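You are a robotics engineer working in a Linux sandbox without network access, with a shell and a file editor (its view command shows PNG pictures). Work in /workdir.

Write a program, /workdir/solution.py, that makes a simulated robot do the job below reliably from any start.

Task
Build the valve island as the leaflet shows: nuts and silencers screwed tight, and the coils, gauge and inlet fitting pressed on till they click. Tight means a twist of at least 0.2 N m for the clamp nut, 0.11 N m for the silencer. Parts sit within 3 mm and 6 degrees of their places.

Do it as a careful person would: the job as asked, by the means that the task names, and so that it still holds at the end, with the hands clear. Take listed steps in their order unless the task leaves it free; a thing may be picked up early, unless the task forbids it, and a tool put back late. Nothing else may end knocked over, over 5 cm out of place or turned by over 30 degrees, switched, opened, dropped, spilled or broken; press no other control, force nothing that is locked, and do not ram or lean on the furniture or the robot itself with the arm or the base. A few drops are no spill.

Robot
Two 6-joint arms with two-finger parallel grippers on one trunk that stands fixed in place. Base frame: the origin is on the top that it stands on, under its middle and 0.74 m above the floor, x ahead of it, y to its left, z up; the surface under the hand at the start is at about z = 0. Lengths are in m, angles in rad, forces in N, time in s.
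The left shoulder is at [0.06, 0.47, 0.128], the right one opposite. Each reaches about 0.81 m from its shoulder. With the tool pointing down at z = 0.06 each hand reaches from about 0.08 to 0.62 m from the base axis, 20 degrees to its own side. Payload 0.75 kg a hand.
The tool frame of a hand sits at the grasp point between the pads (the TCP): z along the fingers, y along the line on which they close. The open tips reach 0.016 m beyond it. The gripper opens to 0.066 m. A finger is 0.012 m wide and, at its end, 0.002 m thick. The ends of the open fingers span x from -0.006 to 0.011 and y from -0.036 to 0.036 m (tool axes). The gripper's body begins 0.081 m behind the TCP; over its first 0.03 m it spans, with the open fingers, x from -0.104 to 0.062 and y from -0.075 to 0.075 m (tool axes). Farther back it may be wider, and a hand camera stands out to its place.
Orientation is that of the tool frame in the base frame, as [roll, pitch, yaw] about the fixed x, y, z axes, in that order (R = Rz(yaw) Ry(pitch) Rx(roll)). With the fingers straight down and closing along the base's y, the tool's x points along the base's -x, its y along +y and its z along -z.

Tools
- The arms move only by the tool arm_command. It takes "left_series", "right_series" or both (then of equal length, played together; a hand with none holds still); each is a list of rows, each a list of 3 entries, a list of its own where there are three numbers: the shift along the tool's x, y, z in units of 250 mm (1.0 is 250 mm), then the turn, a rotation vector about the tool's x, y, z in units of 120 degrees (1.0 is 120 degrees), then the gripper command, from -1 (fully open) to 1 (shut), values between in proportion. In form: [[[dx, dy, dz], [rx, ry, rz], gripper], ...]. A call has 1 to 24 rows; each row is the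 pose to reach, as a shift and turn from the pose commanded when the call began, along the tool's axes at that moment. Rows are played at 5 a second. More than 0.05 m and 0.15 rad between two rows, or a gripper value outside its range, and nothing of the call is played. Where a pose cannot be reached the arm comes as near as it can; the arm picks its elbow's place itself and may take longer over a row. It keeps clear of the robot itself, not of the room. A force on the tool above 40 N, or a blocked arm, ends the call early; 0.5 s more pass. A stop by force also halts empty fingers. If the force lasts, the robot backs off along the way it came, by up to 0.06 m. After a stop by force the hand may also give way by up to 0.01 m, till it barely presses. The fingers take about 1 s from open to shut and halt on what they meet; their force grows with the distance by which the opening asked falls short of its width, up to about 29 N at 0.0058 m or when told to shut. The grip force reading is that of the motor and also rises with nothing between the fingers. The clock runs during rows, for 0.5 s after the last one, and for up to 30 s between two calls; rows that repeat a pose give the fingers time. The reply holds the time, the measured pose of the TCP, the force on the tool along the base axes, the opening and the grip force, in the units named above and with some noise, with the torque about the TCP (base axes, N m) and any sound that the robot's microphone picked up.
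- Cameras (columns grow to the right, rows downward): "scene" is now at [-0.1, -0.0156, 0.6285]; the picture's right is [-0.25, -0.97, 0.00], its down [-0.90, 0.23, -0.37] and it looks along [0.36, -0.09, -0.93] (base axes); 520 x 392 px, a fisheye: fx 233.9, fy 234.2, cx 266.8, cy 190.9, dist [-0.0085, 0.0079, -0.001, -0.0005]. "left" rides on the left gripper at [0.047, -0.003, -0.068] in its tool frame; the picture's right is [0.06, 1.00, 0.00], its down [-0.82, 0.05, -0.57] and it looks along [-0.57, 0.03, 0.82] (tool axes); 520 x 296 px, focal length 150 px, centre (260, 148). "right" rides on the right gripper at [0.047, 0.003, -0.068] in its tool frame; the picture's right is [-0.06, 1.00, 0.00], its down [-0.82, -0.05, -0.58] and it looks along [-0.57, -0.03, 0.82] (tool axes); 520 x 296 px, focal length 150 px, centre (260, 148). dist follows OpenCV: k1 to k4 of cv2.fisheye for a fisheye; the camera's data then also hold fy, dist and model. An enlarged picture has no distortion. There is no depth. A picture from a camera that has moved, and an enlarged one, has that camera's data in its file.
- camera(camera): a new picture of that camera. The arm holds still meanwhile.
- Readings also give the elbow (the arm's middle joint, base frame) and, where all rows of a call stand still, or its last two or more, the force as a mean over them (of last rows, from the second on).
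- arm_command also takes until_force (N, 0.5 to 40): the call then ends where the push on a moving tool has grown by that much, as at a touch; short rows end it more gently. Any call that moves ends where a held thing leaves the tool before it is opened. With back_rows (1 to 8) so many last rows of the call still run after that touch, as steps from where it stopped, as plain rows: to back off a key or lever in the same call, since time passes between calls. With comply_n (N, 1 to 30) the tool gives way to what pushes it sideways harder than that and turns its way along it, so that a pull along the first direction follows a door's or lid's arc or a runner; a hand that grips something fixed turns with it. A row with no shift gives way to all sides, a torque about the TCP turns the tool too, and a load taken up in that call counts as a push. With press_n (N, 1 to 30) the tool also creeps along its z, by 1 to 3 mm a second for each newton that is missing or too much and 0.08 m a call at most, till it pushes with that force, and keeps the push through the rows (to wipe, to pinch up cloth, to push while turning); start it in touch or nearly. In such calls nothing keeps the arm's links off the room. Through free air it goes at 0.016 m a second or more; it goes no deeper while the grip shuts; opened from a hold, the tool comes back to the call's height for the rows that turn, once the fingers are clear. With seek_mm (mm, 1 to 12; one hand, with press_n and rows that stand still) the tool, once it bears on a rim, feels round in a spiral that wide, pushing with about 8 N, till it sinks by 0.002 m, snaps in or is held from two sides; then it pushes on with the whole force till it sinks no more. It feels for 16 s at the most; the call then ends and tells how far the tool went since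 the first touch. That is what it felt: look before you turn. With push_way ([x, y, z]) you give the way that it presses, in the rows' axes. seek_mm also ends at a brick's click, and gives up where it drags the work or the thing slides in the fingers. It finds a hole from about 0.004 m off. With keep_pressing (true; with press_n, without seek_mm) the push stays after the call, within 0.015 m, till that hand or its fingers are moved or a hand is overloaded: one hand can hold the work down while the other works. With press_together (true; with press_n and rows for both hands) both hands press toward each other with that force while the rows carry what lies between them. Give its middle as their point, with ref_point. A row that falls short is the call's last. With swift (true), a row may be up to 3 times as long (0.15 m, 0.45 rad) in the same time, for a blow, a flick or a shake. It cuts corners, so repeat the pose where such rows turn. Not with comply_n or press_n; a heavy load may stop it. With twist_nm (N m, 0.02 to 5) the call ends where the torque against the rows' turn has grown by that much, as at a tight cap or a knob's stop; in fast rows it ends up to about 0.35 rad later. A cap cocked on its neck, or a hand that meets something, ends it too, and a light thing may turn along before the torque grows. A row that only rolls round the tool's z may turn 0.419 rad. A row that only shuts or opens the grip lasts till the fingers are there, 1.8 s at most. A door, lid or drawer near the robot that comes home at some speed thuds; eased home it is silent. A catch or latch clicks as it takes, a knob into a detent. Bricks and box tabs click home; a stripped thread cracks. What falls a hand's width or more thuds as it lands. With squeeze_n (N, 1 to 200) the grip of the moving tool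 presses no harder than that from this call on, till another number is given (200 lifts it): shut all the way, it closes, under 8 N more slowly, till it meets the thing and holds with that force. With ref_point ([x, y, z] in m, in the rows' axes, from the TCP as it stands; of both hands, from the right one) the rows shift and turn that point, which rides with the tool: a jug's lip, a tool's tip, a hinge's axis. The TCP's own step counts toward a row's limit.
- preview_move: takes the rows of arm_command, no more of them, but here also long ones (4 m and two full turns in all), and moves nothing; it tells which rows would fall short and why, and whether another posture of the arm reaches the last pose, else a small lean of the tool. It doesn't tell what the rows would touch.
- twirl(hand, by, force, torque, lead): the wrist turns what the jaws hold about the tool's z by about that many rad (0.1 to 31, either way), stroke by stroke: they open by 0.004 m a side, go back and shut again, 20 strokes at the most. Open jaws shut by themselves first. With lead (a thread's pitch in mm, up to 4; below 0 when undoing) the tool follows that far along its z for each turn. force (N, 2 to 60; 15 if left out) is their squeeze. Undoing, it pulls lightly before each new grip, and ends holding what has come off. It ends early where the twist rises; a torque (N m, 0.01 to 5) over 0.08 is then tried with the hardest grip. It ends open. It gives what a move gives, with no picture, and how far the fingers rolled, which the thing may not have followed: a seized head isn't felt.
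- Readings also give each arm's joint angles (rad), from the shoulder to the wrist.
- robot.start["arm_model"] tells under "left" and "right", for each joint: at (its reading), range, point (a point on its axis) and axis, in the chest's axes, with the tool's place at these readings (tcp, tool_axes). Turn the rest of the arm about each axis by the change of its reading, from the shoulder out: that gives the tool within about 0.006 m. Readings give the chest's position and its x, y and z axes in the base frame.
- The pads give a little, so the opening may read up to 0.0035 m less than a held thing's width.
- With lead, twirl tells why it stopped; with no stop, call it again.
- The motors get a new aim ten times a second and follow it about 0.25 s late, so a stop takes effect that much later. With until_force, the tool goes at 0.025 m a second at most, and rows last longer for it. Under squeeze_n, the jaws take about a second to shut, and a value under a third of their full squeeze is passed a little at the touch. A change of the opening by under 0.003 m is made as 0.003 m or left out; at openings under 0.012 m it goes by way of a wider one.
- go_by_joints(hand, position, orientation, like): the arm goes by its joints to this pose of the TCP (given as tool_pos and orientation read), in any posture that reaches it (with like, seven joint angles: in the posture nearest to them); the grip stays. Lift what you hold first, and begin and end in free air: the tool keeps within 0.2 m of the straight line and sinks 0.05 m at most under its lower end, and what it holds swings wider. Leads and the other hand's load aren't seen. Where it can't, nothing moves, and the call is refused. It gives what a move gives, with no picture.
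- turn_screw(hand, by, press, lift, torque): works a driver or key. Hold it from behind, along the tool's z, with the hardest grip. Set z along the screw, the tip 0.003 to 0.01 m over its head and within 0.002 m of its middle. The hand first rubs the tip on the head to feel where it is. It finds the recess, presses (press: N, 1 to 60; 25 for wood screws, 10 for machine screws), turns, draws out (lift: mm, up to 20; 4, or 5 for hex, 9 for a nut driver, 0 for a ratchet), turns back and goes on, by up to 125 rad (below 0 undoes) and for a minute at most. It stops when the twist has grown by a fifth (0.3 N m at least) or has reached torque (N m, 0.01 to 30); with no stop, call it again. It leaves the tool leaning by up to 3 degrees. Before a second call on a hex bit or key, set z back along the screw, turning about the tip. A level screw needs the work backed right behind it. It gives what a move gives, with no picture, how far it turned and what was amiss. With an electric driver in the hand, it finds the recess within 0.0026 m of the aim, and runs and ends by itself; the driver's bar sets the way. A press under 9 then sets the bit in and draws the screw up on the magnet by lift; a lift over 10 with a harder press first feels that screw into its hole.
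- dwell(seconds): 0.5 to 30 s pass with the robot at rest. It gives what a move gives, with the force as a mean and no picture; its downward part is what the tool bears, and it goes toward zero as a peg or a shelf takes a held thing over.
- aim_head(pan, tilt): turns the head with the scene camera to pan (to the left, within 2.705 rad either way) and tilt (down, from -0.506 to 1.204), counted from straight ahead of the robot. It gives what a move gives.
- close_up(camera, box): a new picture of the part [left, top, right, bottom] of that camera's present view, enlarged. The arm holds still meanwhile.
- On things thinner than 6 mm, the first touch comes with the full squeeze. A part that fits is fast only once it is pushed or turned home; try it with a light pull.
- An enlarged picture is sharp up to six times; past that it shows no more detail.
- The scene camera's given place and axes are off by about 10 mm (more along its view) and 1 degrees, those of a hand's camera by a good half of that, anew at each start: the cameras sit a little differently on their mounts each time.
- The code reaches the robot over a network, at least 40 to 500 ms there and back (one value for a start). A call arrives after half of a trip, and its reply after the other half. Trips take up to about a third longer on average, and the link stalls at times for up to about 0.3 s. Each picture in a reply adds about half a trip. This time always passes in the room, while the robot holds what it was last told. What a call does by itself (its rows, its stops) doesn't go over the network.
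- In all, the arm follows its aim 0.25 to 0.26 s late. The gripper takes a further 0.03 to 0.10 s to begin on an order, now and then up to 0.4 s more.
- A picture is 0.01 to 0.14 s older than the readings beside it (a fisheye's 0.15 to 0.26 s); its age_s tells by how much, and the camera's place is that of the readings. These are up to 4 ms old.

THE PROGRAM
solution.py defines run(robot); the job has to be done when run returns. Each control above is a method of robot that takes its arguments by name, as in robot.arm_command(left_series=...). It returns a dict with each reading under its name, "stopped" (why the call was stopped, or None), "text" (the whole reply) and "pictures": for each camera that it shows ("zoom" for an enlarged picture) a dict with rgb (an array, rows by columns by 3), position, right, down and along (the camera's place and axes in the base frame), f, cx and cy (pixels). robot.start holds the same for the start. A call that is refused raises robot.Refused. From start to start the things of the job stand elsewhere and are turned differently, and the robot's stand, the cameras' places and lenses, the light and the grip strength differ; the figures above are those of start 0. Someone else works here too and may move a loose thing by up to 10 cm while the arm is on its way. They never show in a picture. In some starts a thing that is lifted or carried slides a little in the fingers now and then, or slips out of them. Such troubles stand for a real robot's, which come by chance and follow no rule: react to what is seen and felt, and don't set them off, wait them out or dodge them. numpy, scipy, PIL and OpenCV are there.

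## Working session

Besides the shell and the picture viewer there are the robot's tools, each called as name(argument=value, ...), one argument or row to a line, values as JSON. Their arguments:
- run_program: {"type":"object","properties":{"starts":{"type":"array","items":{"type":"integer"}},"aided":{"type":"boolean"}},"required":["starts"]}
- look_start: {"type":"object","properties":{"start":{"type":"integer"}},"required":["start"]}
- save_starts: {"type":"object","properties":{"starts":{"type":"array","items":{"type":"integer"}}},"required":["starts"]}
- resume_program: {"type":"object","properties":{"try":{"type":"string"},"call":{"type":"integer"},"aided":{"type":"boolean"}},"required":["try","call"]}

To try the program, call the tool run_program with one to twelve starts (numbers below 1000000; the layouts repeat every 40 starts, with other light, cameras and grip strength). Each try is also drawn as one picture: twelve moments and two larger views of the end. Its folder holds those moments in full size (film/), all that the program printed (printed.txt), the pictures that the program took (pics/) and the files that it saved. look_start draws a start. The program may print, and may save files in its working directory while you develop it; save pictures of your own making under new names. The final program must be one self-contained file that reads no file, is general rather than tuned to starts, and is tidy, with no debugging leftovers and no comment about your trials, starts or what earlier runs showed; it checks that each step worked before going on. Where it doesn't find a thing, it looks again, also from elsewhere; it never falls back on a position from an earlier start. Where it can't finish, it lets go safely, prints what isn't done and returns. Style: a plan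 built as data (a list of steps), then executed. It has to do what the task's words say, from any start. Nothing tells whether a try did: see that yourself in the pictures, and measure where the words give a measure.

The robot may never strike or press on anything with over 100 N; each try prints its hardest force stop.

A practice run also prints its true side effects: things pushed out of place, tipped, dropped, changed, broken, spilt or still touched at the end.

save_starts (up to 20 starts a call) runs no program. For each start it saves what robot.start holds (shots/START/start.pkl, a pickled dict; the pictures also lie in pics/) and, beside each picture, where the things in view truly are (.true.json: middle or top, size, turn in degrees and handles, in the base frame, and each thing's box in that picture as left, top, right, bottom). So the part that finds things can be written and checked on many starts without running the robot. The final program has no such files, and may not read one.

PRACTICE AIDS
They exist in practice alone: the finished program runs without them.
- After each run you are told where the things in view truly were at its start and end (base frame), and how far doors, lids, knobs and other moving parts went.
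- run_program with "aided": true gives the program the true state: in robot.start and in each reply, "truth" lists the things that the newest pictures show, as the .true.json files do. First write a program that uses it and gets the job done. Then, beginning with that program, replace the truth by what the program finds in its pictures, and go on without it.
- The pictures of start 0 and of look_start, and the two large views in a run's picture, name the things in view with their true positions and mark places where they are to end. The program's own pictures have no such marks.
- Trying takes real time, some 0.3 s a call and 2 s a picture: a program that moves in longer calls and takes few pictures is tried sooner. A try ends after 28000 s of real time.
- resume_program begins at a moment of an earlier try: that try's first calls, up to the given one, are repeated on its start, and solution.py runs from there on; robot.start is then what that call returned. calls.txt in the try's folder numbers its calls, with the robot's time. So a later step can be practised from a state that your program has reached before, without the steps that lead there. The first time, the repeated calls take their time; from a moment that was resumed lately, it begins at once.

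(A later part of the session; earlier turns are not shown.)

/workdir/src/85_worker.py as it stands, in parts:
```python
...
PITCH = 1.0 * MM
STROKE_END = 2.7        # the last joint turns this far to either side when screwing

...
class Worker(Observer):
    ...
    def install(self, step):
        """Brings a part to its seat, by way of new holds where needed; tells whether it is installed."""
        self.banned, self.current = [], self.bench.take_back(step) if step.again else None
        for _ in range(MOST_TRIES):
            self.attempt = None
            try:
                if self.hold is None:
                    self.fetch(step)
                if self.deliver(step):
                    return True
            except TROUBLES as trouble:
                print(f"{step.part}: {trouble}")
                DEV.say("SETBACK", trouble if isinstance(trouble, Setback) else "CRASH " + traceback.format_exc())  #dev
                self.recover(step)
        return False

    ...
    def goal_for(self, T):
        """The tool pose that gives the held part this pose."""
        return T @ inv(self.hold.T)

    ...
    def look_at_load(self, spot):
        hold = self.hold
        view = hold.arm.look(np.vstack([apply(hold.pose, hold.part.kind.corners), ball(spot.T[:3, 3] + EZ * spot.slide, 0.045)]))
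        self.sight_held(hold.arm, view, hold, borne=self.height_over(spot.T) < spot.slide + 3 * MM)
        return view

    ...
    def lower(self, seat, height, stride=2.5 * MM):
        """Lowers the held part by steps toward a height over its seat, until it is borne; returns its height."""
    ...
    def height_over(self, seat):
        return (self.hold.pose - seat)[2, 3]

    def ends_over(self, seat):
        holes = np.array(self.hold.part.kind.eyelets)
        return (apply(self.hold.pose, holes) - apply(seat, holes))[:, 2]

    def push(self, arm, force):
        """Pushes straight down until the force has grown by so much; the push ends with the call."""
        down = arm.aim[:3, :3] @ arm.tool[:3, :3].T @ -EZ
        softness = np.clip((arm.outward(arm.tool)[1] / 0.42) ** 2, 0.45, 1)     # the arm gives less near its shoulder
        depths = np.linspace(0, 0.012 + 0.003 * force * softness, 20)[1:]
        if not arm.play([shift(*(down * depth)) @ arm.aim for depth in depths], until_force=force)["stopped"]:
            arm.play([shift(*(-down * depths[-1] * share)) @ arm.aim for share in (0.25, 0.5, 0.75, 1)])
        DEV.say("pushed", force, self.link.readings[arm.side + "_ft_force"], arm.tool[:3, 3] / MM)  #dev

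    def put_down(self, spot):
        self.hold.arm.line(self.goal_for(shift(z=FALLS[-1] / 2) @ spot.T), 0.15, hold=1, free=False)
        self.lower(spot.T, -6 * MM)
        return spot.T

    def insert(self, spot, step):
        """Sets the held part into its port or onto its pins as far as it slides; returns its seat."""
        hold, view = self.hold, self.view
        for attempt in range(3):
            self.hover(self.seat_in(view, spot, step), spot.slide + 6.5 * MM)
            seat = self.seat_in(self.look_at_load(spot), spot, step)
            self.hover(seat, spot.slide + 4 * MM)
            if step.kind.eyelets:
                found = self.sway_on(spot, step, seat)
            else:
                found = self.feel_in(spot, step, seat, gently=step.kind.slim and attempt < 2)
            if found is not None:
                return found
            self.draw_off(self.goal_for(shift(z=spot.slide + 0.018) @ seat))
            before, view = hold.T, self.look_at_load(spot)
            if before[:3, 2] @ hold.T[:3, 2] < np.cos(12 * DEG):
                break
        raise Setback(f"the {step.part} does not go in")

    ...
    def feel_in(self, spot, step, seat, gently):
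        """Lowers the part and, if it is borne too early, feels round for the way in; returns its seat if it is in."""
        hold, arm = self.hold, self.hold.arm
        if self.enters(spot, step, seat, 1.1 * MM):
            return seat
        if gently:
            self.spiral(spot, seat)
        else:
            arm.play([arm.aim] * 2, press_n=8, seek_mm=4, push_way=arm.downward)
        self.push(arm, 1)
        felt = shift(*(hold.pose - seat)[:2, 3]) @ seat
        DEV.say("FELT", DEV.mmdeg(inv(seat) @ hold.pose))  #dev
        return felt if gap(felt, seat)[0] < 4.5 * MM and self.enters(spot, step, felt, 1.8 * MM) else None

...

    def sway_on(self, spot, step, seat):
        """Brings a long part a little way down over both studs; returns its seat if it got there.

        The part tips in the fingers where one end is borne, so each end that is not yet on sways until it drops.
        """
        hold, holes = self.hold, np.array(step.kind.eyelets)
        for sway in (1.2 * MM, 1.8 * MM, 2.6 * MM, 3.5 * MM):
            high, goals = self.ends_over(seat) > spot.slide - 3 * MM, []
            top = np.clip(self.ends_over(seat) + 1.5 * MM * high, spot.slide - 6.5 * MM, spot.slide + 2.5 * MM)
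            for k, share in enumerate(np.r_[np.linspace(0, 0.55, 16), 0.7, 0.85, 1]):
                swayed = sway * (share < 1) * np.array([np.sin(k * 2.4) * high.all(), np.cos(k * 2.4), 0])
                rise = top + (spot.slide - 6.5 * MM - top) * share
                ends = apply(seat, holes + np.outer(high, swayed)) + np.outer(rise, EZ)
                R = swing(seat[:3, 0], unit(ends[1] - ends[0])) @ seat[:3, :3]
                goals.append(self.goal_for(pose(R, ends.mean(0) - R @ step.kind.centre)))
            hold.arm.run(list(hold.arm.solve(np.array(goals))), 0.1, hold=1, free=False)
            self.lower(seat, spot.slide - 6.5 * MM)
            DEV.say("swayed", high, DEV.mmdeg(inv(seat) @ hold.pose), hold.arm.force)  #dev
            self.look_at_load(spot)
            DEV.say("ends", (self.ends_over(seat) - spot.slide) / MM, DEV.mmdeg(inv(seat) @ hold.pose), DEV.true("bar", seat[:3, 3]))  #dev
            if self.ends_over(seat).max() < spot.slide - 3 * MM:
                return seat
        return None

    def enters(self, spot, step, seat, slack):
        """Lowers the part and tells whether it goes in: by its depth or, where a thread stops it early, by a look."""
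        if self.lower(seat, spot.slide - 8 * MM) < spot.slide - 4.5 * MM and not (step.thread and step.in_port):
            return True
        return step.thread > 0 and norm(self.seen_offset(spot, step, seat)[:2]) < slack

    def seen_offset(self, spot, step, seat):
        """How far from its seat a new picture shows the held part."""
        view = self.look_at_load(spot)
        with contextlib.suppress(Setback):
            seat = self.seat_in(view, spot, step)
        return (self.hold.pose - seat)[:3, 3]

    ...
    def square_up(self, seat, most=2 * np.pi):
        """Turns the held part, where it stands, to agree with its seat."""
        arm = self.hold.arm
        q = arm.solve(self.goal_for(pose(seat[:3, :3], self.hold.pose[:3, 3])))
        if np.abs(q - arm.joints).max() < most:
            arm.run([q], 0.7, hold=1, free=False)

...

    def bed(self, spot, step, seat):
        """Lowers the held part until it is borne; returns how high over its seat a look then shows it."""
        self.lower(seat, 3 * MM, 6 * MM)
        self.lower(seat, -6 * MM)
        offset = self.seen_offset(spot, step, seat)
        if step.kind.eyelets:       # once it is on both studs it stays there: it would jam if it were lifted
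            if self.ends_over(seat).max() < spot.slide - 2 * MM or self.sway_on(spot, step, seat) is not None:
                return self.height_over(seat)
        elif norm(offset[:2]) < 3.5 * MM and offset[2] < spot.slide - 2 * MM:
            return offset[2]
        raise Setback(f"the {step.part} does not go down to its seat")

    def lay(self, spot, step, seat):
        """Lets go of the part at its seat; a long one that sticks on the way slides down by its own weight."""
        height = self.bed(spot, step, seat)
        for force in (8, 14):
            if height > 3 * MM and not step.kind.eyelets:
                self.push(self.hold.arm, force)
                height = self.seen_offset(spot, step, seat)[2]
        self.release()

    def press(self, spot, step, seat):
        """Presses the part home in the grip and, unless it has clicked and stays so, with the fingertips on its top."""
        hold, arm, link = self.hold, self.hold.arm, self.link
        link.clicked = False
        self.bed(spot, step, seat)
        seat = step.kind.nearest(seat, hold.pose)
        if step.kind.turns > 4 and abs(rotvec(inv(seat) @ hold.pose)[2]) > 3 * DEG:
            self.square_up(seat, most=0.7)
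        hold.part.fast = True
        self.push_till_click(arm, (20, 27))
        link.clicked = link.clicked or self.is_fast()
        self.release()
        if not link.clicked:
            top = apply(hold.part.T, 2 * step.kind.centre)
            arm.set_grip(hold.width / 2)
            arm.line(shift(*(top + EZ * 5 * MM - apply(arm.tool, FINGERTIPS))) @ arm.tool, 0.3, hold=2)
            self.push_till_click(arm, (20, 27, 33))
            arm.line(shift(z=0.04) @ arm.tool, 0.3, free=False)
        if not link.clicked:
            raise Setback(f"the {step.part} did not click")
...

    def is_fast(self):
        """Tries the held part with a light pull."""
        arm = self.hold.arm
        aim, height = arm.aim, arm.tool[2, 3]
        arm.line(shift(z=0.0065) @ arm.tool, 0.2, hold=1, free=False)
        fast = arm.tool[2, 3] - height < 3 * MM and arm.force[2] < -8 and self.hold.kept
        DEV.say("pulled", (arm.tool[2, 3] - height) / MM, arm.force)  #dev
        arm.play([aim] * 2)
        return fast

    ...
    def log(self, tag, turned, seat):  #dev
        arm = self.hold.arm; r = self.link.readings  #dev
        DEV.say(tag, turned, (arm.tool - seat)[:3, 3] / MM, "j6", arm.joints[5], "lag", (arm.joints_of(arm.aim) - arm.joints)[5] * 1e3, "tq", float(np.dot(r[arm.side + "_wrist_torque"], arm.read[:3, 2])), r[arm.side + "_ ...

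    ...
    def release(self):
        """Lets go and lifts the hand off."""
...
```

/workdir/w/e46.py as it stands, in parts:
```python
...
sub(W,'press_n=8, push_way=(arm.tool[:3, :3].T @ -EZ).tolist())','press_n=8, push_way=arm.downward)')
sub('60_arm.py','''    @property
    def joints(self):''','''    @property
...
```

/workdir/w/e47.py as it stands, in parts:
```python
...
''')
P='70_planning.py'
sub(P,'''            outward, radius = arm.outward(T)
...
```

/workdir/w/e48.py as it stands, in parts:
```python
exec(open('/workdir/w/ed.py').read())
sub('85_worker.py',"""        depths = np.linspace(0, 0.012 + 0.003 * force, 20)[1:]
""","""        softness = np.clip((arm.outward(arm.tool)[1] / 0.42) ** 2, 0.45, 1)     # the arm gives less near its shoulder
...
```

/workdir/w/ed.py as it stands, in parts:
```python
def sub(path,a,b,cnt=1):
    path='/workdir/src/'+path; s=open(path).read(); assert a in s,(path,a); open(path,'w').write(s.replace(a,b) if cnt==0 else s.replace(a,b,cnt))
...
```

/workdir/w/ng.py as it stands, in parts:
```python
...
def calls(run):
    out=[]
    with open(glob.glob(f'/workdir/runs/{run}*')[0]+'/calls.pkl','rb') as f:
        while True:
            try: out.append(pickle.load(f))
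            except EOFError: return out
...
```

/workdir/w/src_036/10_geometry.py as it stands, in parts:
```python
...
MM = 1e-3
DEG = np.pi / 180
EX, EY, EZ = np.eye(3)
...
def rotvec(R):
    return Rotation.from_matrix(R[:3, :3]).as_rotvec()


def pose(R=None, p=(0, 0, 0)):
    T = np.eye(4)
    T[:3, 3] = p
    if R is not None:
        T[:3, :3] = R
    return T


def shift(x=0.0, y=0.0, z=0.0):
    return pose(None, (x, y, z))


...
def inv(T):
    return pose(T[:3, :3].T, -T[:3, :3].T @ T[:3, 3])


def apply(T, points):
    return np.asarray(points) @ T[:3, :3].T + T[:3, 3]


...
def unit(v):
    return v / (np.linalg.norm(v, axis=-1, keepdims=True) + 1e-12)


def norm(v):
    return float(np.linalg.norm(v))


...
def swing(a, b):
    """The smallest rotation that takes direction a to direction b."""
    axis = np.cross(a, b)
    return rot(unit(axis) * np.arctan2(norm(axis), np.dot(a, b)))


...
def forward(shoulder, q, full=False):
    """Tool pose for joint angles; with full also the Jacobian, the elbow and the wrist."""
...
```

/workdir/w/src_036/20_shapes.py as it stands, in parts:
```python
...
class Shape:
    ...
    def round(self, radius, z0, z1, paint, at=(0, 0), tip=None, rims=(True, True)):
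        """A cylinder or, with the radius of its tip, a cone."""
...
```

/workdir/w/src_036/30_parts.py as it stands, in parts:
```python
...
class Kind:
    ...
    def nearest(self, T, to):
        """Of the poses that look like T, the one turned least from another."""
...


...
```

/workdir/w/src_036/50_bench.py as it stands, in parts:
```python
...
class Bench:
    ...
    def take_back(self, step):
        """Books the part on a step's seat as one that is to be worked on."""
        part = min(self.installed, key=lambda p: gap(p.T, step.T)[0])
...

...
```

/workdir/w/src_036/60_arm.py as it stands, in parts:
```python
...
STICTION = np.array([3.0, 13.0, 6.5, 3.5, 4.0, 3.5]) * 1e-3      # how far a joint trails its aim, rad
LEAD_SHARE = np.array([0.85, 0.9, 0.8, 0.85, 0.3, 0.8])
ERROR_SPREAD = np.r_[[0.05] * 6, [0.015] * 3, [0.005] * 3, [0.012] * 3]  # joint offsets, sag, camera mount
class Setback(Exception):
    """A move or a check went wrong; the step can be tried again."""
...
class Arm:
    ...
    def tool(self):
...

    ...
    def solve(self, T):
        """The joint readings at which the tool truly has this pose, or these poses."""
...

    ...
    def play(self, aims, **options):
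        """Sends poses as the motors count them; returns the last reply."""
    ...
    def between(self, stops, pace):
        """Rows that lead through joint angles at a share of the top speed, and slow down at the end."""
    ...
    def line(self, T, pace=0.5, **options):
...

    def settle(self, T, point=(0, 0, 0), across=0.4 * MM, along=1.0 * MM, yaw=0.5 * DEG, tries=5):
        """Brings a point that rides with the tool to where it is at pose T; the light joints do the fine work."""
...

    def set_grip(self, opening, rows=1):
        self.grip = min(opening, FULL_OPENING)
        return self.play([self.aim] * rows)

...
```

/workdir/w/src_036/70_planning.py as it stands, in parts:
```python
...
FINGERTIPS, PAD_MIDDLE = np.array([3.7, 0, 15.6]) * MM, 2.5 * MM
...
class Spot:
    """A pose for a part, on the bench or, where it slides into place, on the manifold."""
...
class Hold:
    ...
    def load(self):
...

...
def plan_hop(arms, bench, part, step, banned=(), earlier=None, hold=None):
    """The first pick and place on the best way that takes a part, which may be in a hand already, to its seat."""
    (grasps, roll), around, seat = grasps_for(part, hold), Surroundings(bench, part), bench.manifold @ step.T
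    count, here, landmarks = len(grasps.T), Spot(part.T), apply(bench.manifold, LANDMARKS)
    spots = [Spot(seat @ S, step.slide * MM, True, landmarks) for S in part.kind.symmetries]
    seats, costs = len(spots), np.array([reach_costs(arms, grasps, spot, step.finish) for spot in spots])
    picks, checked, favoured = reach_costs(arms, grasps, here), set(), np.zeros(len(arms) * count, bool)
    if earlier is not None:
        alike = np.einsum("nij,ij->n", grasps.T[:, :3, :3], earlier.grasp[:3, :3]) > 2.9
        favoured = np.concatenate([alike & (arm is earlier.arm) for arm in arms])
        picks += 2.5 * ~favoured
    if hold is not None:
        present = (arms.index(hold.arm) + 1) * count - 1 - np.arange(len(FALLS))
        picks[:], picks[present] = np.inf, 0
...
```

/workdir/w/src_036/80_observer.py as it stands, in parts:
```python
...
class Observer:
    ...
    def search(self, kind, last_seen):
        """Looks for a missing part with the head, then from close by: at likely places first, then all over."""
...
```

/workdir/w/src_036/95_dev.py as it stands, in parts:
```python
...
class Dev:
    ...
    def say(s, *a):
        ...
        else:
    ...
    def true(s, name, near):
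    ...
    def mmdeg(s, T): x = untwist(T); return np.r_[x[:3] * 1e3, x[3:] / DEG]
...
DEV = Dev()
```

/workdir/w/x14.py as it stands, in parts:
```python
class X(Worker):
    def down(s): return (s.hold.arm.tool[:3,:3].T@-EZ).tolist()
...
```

View /workdir/w/c2.png

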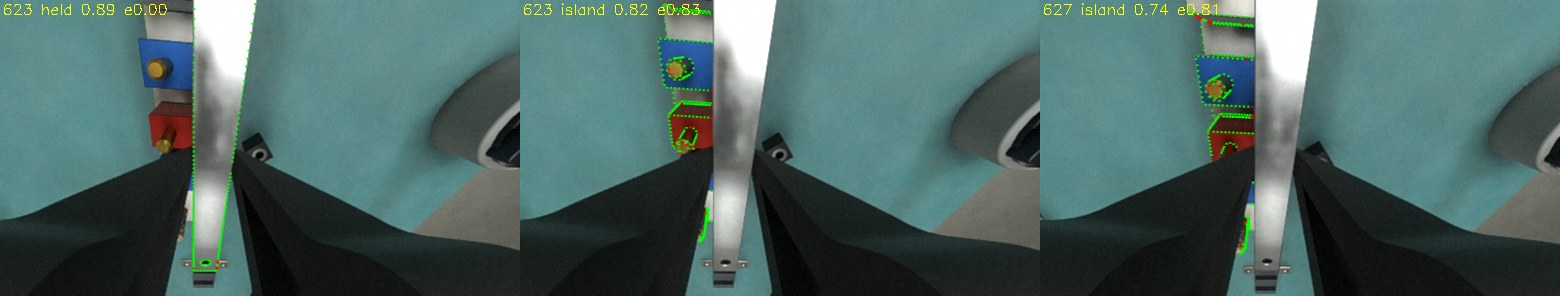

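```bash
cd /workdir; cat > w/barx.py <<'E'
import pickle,glob,re,sys,numpy as np
from scipy.spatial.transform import Rotation as Ro
np.set_printoptions(precision=1,suppress=True,linewidth=200)
def arr(s): return np.array(s.replace(',',' ').split(),float)
R=[]
for run in sys.argv[1:]:
  for d in sorted(glob.glob(f'/workdir/runs/{run}*')):
    C=[]
    with open(d+'/calls.pkl','rb') as f:
        try:
            while True: C.append(pickle.load(f))
        except EOFError: pass
    side=None; state=0
    for l in open(d+'/log.txt'):
        n=int(l[1:].split()[0]) if l.startswith('[') else 0
        m=re.search(r'hop clamp bar (\w+).*slant ([\d.]+).*-> \[(.*)\]',l)
        if m: side=m[1]; yaw=arr(m[3])[5]; slant=float(m[2])
        m=re.search(r'at grasp \[(.*?)\]',l)
        if m: ag=arr(m[1])
        if 'gripped' in l: state=1; sh=np.zeros(3); first=None
        m=re.search(r'held ([\d.]+) \[(.*?)\]',l)
        if m and state==1: sh+=arr(m[2])
        m=re.search(r'eyelet .*\] ([\d.]+) \[(.*?)\]',l)
        m=re.search(r'ends \[(.*?)\] \[(.*?)\] TRUE \[(.*?)\]',l)
        if m and state==1 and side:
            state=2; off=arr(m[2]); tr=arr(m[3]); y=np.radians(yaw)
            k=n-1
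            while side+'_orientation' not in C[k][2]: k-=1
            X=Ro.from_euler('xyz',C[k][2][side+'_orientation']).as_matrix()[:,0]
            bel=off[0]*np.sin(y); true=tr[1]-50*round(tr[1]/50)
            e=(bel-true)*np.sign(X[1]); R.append((sh[0],sh[2],e,ag[2],slant)); print(d[-12:],side[0],np.array(R[-1]))
R=np.array(R); print(len(R),R.mean(0),R.std(0),np.corrcoef(R.T)[2].round(2), 'prior err',(R[:,2]-R[:,0]).mean(),(R[:,2]-R[:,0]).std())
E
python3 w/barx.py 034 035 037 | tail -62
```

```text
/034_start32 r [ 0.   0.  -3.5 -2.   0. ]
/034_start33 l [ 0.   0.  -0.2 -0.7 15. ]
/034_start35 l [ 0.   0.   0.3 -0.  15. ]
/034_start36 r [ 0.6  0.  -0.6 -0.8  0. ]
/034_start37 r [ 0.   0.  -0.6 -1.   0. ]
/034_start38 r [ 0.4 -0.4 -1.1 -2.7  0. ]
/034_start39 r [ 0.   0.  -1.1 -0.8 15. ]
/034_start39 r [ 0.   0.  -1.4 -1.6  0. ]
/034_start56 r [-0.4 -0.1 -0.2  1.4  0. ]
/034_start58 l [ 1.6 -1.2 -1.3  0.1  0. ]
/034_start65 r [ 0.8 -1.1 -3.1 -2.2  0. ]
/034_start67 r [ 0.   0.  -0.4  0.3  0. ]
/034_start68 l [-0.   0.3  1.1 -0.4 15. ]
/037_start80 r [ 1.   0.1 -1.  -0.8  0. ]
/037_start81 l [ 0.   0.   0.4 -1.6 15. ]
/037_start82 r [ 0.   0.  -2.5 -3.1 15. ]
/037_start83 l [ 0.   0.  -0.3 -0.9 30. ]
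/037_start84 r [ 0.   0.  -1.  -0.8 15. ]
/037_start85 r [ 4.2 -2.4  3.6  0.1 30. ]
/037_start86 l [-5.5  2.  -3.6 -3.8  0. ]
/037_start87 l [ 0.8 -2.2 -1.4 -0.7  0. ]
/037_start88 r [ 0.1 -1.5 -0.8  0.3  0. ]
/037_start89 l [ 0.   0.   0.2 -0.2 15. ]
/037_start90 r [ 0.   0.  -1.4 -0.8  0. ]
/037_start91 r [0.  0.  0.5 0.1 0. ]
25 [ 0.1 -0.3 -0.8 -0.9  7.2] [1.4 0.8 1.5 1.2 9.6] [ 0.6 -0.3  1.   0.6  0.6] prior err -0.9191843556679702 1.3853373281911259
```

```bash
cd /workdir; grep -n "clicked\|\.fast\|self.push(\|is_fast" src/*.py | grep -v "^src/85" ; cat > w/e49.py <<'E'
exec(open('/workdir/w/ed.py').read())
sub('60_arm.py',"""LEAD_SHARE =""","""STIFFNESS = np.array([80, 290, 300, 45, 85, 25])     # N m per rad
LEAD_SHARE =""")
sub('60_arm.py',"""    def set_grip(self, opening, rows=1):
""","""    def bear_down(self, T, force):
        \"\"\"Presses straight down with about this force, from a pose that is moved to the tool's present height.

        Only the joints that carry the force are set ahead, so that the wrist does not push the fingertips aside.
        \"\"\"
        q = self.solve(shift(z=(self.tool - T)[2, 3]) @ T)
        aims = self.between([q - force * forward(self.shoulder, q, True)[1][2] / STIFFNESS], 0.12)
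        self.slack = np.zeros(6)
        self.play(aims + aims[-1:] * 2)
        DEV.say("bore", force, self.force, DEV.mmdeg(inv(T) @ self.tool), self.link.clicked)  #dev

    def set_grip(self, opening, rows=1):
""")
between('85_worker.py',"    def push(self, arm, force):","    def put_down(","""    def push(self, arm, forces):
        \"\"\"Presses down harder and harder until a click is heard, and eases off.\"\"\"
        start = arm.tool
        for force in forces:
            if not self.link.clicked:
                arm.bear_down(start, force)
        arm.bear_down(start, 0)

""")
sub('85_worker.py',"""        self.push(arm, 1)
""","""        arm.play([shift(z=-depth * MM) @ arm.aim for depth in range(1, 13)], until_force=1)
""")
sub('85_worker.py',"""        self.banned, self.current = [], self.bench.take_back(step) if step.again else None
""","""        self.banned, self.current = [], self.bench.take_back(step) if step.again else None
        self.link.clicked = False
""")
sub('85_worker.py',"""                found = self.sway_on(spot, step, seat)
""","""                lengthwise = (-0.8, -3.3, 2.7)[attempt] * MM * hold.arm.tool[:2, 0]     # the way in which the camera judges worst
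                found = self.sway_on(spot, shift(*lengthwise) @ seat, spot.slide, SWAYS)
""")
between('85_worker.py',"    def sway_on(","    def enters(","""    def sway_on(self, spot, seat, level, sways):
        \"\"\"Brings a long part on both its studs a little way below a level; returns its seat if it got there.

        The part tips in the fingers where one end is borne, so each end that is still high sways until it drops.
        \"\"\"
        hold, kind, below = self.hold, self.hold.part.kind, level - 6.5 * MM
        for sway in sways:
            high, goals = self.ends_over(seat) > level - 3 * MM, []
            top = np.clip(self.ends_over(seat) + 1.5 * MM * high, below, level + 2.5 * MM)
            for k, share in enumerate(np.r_[np.linspace(0, 0.55, 16), 0.7, 0.85, 1]):
                swayed = sway * (share < 1) * np.array([np.sin(k * 2.4) * high.all(), np.cos(k * 2.4), 0])
                ends = apply(seat, kind.eyelets + np.outer(high, swayed)) + np.outer(top + (below - top) * share, EZ)
                R = swing(seat[:3, 0], unit(ends[1] - ends[0])) @ seat[:3, :3]
                goals.append(self.goal_for(pose(R, ends.mean(0) - R @ kind.centre)))
            hold.arm.run(list(hold.arm.solve(np.array(goals))), 0.1, hold=1, free=False)
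            self.lower(seat, below)
            DEV.say("swayed", level / MM, high, DEV.mmdeg(inv(seat) @ hold.pose), hold.arm.force)  #dev
            self.look_at_load(spot)
            DEV.say("ends", (self.ends_over(seat) - level) / MM, DEV.mmdeg(inv(seat) @ hold.pose), DEV.true("bar", seat[:3, 3]))  #dev
            if self.ends_over(seat).max() < level - 3 * MM:
                return seat
        return None

""")
between('85_worker.py',"    def bed(","    def is_fast(","""    def bed(self, spot, step, seat):
        \"\"\"Lowers the held part until it is borne; returns how high over its seat a look then shows it.\"\"\"
        self.lower(seat, 3 * MM, 6 * MM)
        self.lower(seat, -6 * MM)
        offset = self.seen_offset(spot, step, seat)
        if step.kind.eyelets:       # once it is on both studs it stays there: it would jam if it were lifted
            if self.ends_over(seat).max() < spot.slide - 2 * MM or self.sway_on(spot, seat, spot.slide, SWAYS) is not None:
                return self.height_over(seat)
        elif norm(offset[:2]) < 3.5 * MM and offset[2] < spot.slide - 2 * MM:
            return offset[2]
        raise Setback(f"the {step.part} does not go down to its seat")

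    def lay(self, spot, step, seat):
        \"\"\"Lets go of the part at its seat; one that sticks on the way is first swayed or pressed down.\"\"\"
        hold, height = self.hold, self.bed(spot, step, seat)
        for force in (16, 24):
            if height > 3.5 * MM and step.kind.eyelets:
                felt = shift(*(hold.pose - seat)[:2, 3]) @ seat
                self.sway_on(spot, felt, height, SWAYS[:2])
                height = self.lower(felt, -3 * MM)
            elif height > 3 * MM and not step.kind.eyelets:
                self.push(hold.arm, [force])
                height = self.seen_offset(spot, step, seat)[2]
        self.release()

    def press(self, spot, step, seat):
        \"\"\"Presses the part home in the grip and, unless it has clicked and stays so, with the fingertips on its top.\"\"\"
        hold, arm, link = self.hold, self.hold.arm, self.link
        if hold.part.fast and not link.clicked:     # it was pressed before, and nothing was heard
            link.clicked = self.is_fast()
        self.bed(spot, step, seat)
        seat = step.kind.nearest(seat, hold.pose)
        if step.kind.turns > 4 and abs(rotvec(inv(seat) @ hold.pose)[2]) > 2 * DEG:
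            self.square_up(seat, most=0.7)
        hold.part.fast = True
        top = np.r_[seat[:2, 3], apply(hold.pose, 2 * step.kind.centre)[2]]
        if not step.kind.slim:
            self.push(arm, PRESSES)
        self.release()
        if not link.clicked:
            T = shift(*(top - apply(arm.tool, FINGERTIPS))) @ arm.tool
            arm.set_grip(hold.width / 2)
            arm.line(shift(z=6 * MM) @ T, 0.3, hold=2)
            arm.settle(shift(z=6 * MM) @ T, FINGERTIPS, across=0.8 * MM, along=2.5 * MM, yaw=1, tries=2)
            arm.line(shift(z=-2 * MM) @ T, 0.08, hold=2, free=False)
            DEV.say("touch", DEV.mmdeg(inv(T) @ arm.tool), arm.force)  #dev
            self.push(arm, PRESSES + PRESSES[-1:])
            arm.line(shift(z=0.04) @ arm.tool, 0.3, free=False)
        if not link.clicked:
            raise Setback(f"the {step.part} did not click")

""")
sub('85_worker.py',"""STROKE_END =""","""PRESSES = [18, 25, 31, 36]      # N, with the joints' friction
SWAYS = np.array([1.2, 1.8, 2.6, 3.5]) * MM
STROKE_END =""")
sub('70_planning.py',"""    spots = [Spot(seat @ S, step.slide * MM, True, landmarks) for S in part.kind.symmetries]
""","""    goals = [part.kind.nearest(seat, part.T)] if part.fast and not step.thread else [seat @ S for S in part.kind.symmetries]
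    spots = [Spot(T, step.slide * MM, True, landmarks) for T in goals]
""")
E
python3 w/e49.py; grep -n "def apply" -A4 src/10_geometry.py; grep -n "FINGERTIPS =\|PAD_MIDDLE =" src/*.py; sed -n '/def sight_loose/,$p' src/80_observer.py
```

```text
src/60_arm.py:23:        self.clicked = False    # the last push fit that was heard clicked home, and did not pop out
src/60_arm.py:33:            self.clicked = sound != "pop"
src/70_planning.py:257:    routes, direct = Routes(costs, seats), not part.fast
50:def apply(T, points):
51-    return np.asarray(points) @ T[:3, :3].T + T[:3, 3]
52-
53-
54-def twist(x):
src/70_planning.py:8:FINGERTIPS, PAD_MIDDLE = np.array([3.7, 0, 15.6]) * MM, 2.5 * MM
    def sight_loose(self, arm, part, step):
        """Looks at a part and notes where it is; returns its pose as this hand's camera has it, or None if it is gone."""
        kind, seat = part.kind, self.bench.manifold @ step.T
        if norm(part.middle - apply(seat, kind.centre)) < step.slide * MM + 0.035:
            view = arm.look(ball(apply(seat, kind.centre), min(kind.radius, 0.06) + 0.035))
            self.sight_island(arm, view, seat[:3, 3], moved_solids(kind.shape.solid, seat))
            fit = self.sight_seated(arm, view.at(inv(arm.drift) @ view.T), part, step)
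            if fit.score < LEAST_SCORE - 0.05:
                return None
            part.T = fit.T
            return arm.drift @ fit.T
        fit = self.sight_part(arm, arm.look(ball(part.middle, kind.radius + 0.018)), part)
        if fit.score < LEAST_SCORE:
            self.bench.refuted.append((kind, part.middle))
            return None
        T = inv(self.sight_neighbours(arm, part, fit.T)) @ fit.T
        part.T = shift(z=min(np.subtract(self.bench.floors_for(part), kind.lowest(T)), key=abs)) @ T
        return fit.T

    def sight_seated(self, arm, view, part, step):
        """Finds a part on its seat or part way down to it, else anywhere close by."""
        kind, seat = part.kind, self.bench.manifold @ step.T
        blockers = np.concatenate([self.bench.solids(seat[:3, 3], 0.12 + kind.radius, part), arm.fingers(view)])
        turns = np.arange(3 if 4 < kind.turns < 24 else 1) * 2 * np.pi / kind.turns / 3
        spread = [0.5 * MM, 0.5 * MM, 2 * MM, 1.5 * DEG, 1.5 * DEG, 1 if kind.turns > 2 else 1.5 * DEG]
        fits = [refine([view], kind.shape, shift(z=height * MM) @ seat @ spin(turn), (2.2, 1.5, 1, 0.6), spread, blockers, kind.centre)
                for height in np.arange(0, step.slide + 1, 3.5) for turn in turns]
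        fit = max(fits, key=lambda f: f.score - 2.5 * abs(apply(f.T, kind.centre)[2] - part.middle[2]))
        fit.T = read_dial(view, kind, kind.nearest(fit.T, part.T))
        DEV.raw("result", [view], fit, blockers, kind=kind.name, seat=step.T, prior=seat)  #dev
        DEV.show("seated", view, kind.shape, fit, blockers)  #dev
        DEV.say("seated", kind.name, fit.score, DEV.mmdeg(inv(seat) @ fit.T), np.round([f.score for f in fits], 2))  #dev
        if fit.score < 0.7:
            other = self.sight_part(arm, view, part)
            fit = other if other.score > fit.score + 0.06 else fit
        return fit

    def sight_neighbours(self, arm, part, seen):
        """How far off this hand's camera has the things that stand close to a part, which it sees at a pose."""
        kind, outline = part.kind, apply(part.T, part.kind.corners)
        things = self.bench.fixtures() + [(p.kind.shape, p.T) for p in self.bench.loose if p is not part]
        close = [(shape, T) for shape, T in things if distance_to(shape.solid, apply(inv(T), outline)).min() < 0.035]
        if not close:
            return np.eye(4)
        view, shape, spread = arm.look(), Shape.union(close), [0.008, 0.008, 0.004, DEG, DEG, 1.5 * DEG]
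        blockers = np.concatenate([arm.fingers(view), moved_solids(kind.shape.solid, seen)])
        starts = [shift(*(apply(seen, kind.centre) - part.middle) * share) for share in (0, 1)]
        fit = max((refine([view], shape, T, (5, 3.5, 2.5, 1.6, 1.1), spread, blockers, part.middle) for T in starts), key=lambda f: f.edges)
        DEV.show("near", view, shape, fit, blockers)  #dev
        DEV.say("neighbours", len(close), fit.edges, fit.seen, (apply(fit.T, part.middle) - part.middle) / MM, rotvec(fit.T) / DEG)  #dev
        return fit.T if fit.edges > 0.5 and fit.seen > 60 else np.eye(4)

    def sight_part(self, arm, view, part):
        """Finds a loose part again close to where it should be."""
        kind, middle = part.kind, part.middle
        blockers = np.concatenate([self.bench.solids(middle, 0.12 + kind.radius, part), arm.fingers(view)])
        spread = [0.02, 0.02, 3 * MM, 2 * DEG, 2 * DEG, 1]
        poses = [shift(*middle) @ spin(k * 8 * DEG) @ shift(*-middle) @ part.T for k in (0, -1, 1)]
        floors = self.bench.floors_for(part)

        def grounded(fit):
            return fit if np.abs(np.subtract(floors, kind.lowest(fit.T))).min() < 0.014 else Fit(part.T, 0.0)

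        fit = grounded(locate([view], kind.shape, kind.centre, poses, 0.014, grain_for(kind), spread, blockers, 3))
        for (search, enough), floor in itertools.product(((locate_resting, 0.8), (locate_tumbled, 0.7)), floors):
            if fit.score < (enough if floor == floors[0] else 0.6) and (search is locate_resting or fit.score > 0.3):
                pixel = view.project(middle + EZ * (floor - kind.lowest(part.T)))
                other = grounded(search([view], kind, pixel, floor, 0.02, blockers))
                fit = other if other.score > fit.score + 0.02 else fit
        if kind.eyelets and fit.score > 0.4:
            fit.T = self.sight_eyelets(arm, view, kind, slid(fit.T), spread, blockers, kind.centre).T
        views = [view]  #dev
        fit.T = read_dial(view, kind, kind.nearest(fit.T, part.T))
        DEV.raw("part", views, fit, blockers, kind=kind.name, prior=part.T)  #dev
        DEV.show(kind.name, views[-1], kind.shape, fit, blockers)  #dev
        DEV.say("part", kind.name, fit.score, (apply(fit.T, kind.centre) - middle) / MM, "low", kind.lowest(fit.T) / MM)  #dev
        return fit

    def sight_held(self, arm, view, hold, borne):
        """Measures anew how the part sits between the fingers; borne tells that it is down at its spot."""
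        kind, view, fingers = hold.part.kind, view.at(arm.mount()), finger_solids(arm.opening + 0.001)
        tipped = self.sight_tipped(arm, view, hold, fingers, (0.12 if borne else 0.6) * MM) if kind.eyelets else None
        if tipped is not None and (borne or tipped.score > 0.86):
            hold.T = tipped.T
            return
        spread, pivot = [4 * MM, 1 * MM, 4 * MM, 2 * DEG, 6 * DEG, 4 * DEG], apply(inv(hold.T), EZ * 0.008)
        sight = unit(apply(hold.T, pivot) - view.eye)

        def merit(fit):     # a pose that shows few edges is borne out more easily
            return fit.score + 0.2 * np.log(fit.seen + 1) - 0.12 * np.arccos(min(fit.T[:3, 2] @ hold.T[:3, 2], 1))

        starts = [hold.T @ spin(turn * DEG) for turn in ((0, 20, -20) if kind.turns == 6 and not borne else (0,))]
        fit = max((refine([view], kind.shape, T, (2.5, 1.8, 1.2, 0.8, 0.5, 0.4), spread, fingers, pivot) for T in starts), key=merit)
        for enough, turns in ((0.82, range(-30, 31, 6)), (0.58, [*range(-78, -30, 6), *range(36, 79, 6)])):
            if fit.score < enough:
                poses = [shift(*(sight * depth + EZ * 0.008)) @ spin(turn * DEG, EY) @ shift(z=-0.008) @ hold.T
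                         for depth in (-0.005, 0, 0.005) for turn in turns]
                other = locate([view], kind.shape, pivot, poses, 0.012, 0.7 * MM, spread, fingers, 4, 0.4, sight)
                fit = other if merit(other) > merit(fit) + 0.02 else fit
        if kind.eyelets and fit.score > 0.4:
            fit = max(self.sight_eyelets(arm, view, kind, slid(fit.T), spread, fingers, pivot), tipped, key=lambda f: f.score + 0.04 * (f is tipped))
        views = [view]  #dev
        DEV.raw("held", views, fit, fingers, kind=kind.name, prior=hold.T, opening=arm.opening)  #dev
        DEV.show("held", views[-1], kind.shape, fit, fingers)  #dev
        DEV.say("held", fit.score, (apply(fit.T, pivot) - apply(hold.T, pivot)) / MM, rotvec(fit.T @ inv(hold.T)) / DEG)  #dev
        if borne and kind.turns == 6:       # its corners do not stand out against the manifold
            fit.T[:3, :3] = swing(hold.T[:3, 2], fit.T[:3, 2]) @ hold.T[:3, :3]
        if fit.score > 0.45:
            hold.T = read_dial(view, kind, kind.nearest(fit.T, hold.T))

    def sight_tipped(self, arm, view, hold, fingers, play):
        """Fits a long part that may have tipped about the middle of the pads."""
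        pads = shift(PAD_MIDDLE, 0, apply(hold.T, hold.part.kind.centre)[2])
        guesses = [pads @ spin(turn * DEG, EY) @ inv(pads) @ hold.T for turn in np.linspace(-10.5, 10.5, 15)]
        spread = [play, 0.5 * MM, play, 2 * DEG, 1.5 * DEG, 2 * DEG]
        return self.sight_eyelets(arm, view, hold.part.kind, guesses, spread, fingers, apply(inv(hold.T), pads[:3, 3]))

    @staticmethod
    def sight_eyelets(arm, view, kind, guesses, spread, blockers, pivot):
        """The fit of a long part that enlarged pictures of its holes bear out best; the middle guess is the likeliest."""
        likeliest, wide = guesses[len(guesses) // 2], View.of(arm.lens, np.ones(3), view.T)
        holes, to_base = apply(likeliest, np.array(kind.eyelets)), arm.tool @ arm.mount() @ inv(view.T)
        zooms = [arm.look(apply(to_base, ball(hole, 0.025))).at(view.T) for hole in holes if wide.shows(wide.project(hole), -5)]

        def fitted(guess):
            T = refine([view] + zooms, kind.shape, guess, (2.6, 2, 1.4, 0.9, 0.6), spread, blockers, pivot).T
            checks = [judge(picture, T, *visible(kind.shape, T, picture, blockers), apply(T, pivot)) for picture in [view] + zooms * 2]
            return Fit(T, np.mean([check.edges * ramp(check.seen, 20, 80) for check in checks]))

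        fits = [fitted(guess) for guess in guesses]
        fit = max(fits, key=lambda f: f.score - 0.05 * ramp(norm(apply(f.T, kind.eyelets[0]) - holes[0]), 2 * MM, 6 * MM))
        DEV.say("eyelet", np.round([100 * f.score for f in fits]).astype(int), fit.score, DEV.mmdeg(inv(likeliest) @ fit.T))  #dev
        DEV.raw("eyelet", [view] + zooms, fit, blockers, prior=likeliest)  #dev
        DEV.show("eyelet", (zooms or [view])[-1], kind.shape, fit, blockers)  #dev
        return fit
```

```bash
cd /workdir; cat > w/e50.py <<'E'
exec(open('/workdir/w/ed.py').read())
sub('80_observer.py',"""            part.T = fit.T
            return arm.drift @ fit.T
""","""            upright = fit.T[2, 2] > np.cos(20 * DEG) and norm((fit.T - seat)[:2, 3]) < 6 * MM
            part.T, part.fast = fit.T, part.fast and (upright or step.thread > 0)
            return arm.drift @ fit.T
""")
E
python3 w/e50.py; ./b.sh - x 99 'silencer,seal plate,blue valve,red valve,silver valve,clamp bar,clamp nut,coil'
```

```text
2971 solution.py
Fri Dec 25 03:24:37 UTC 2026
```

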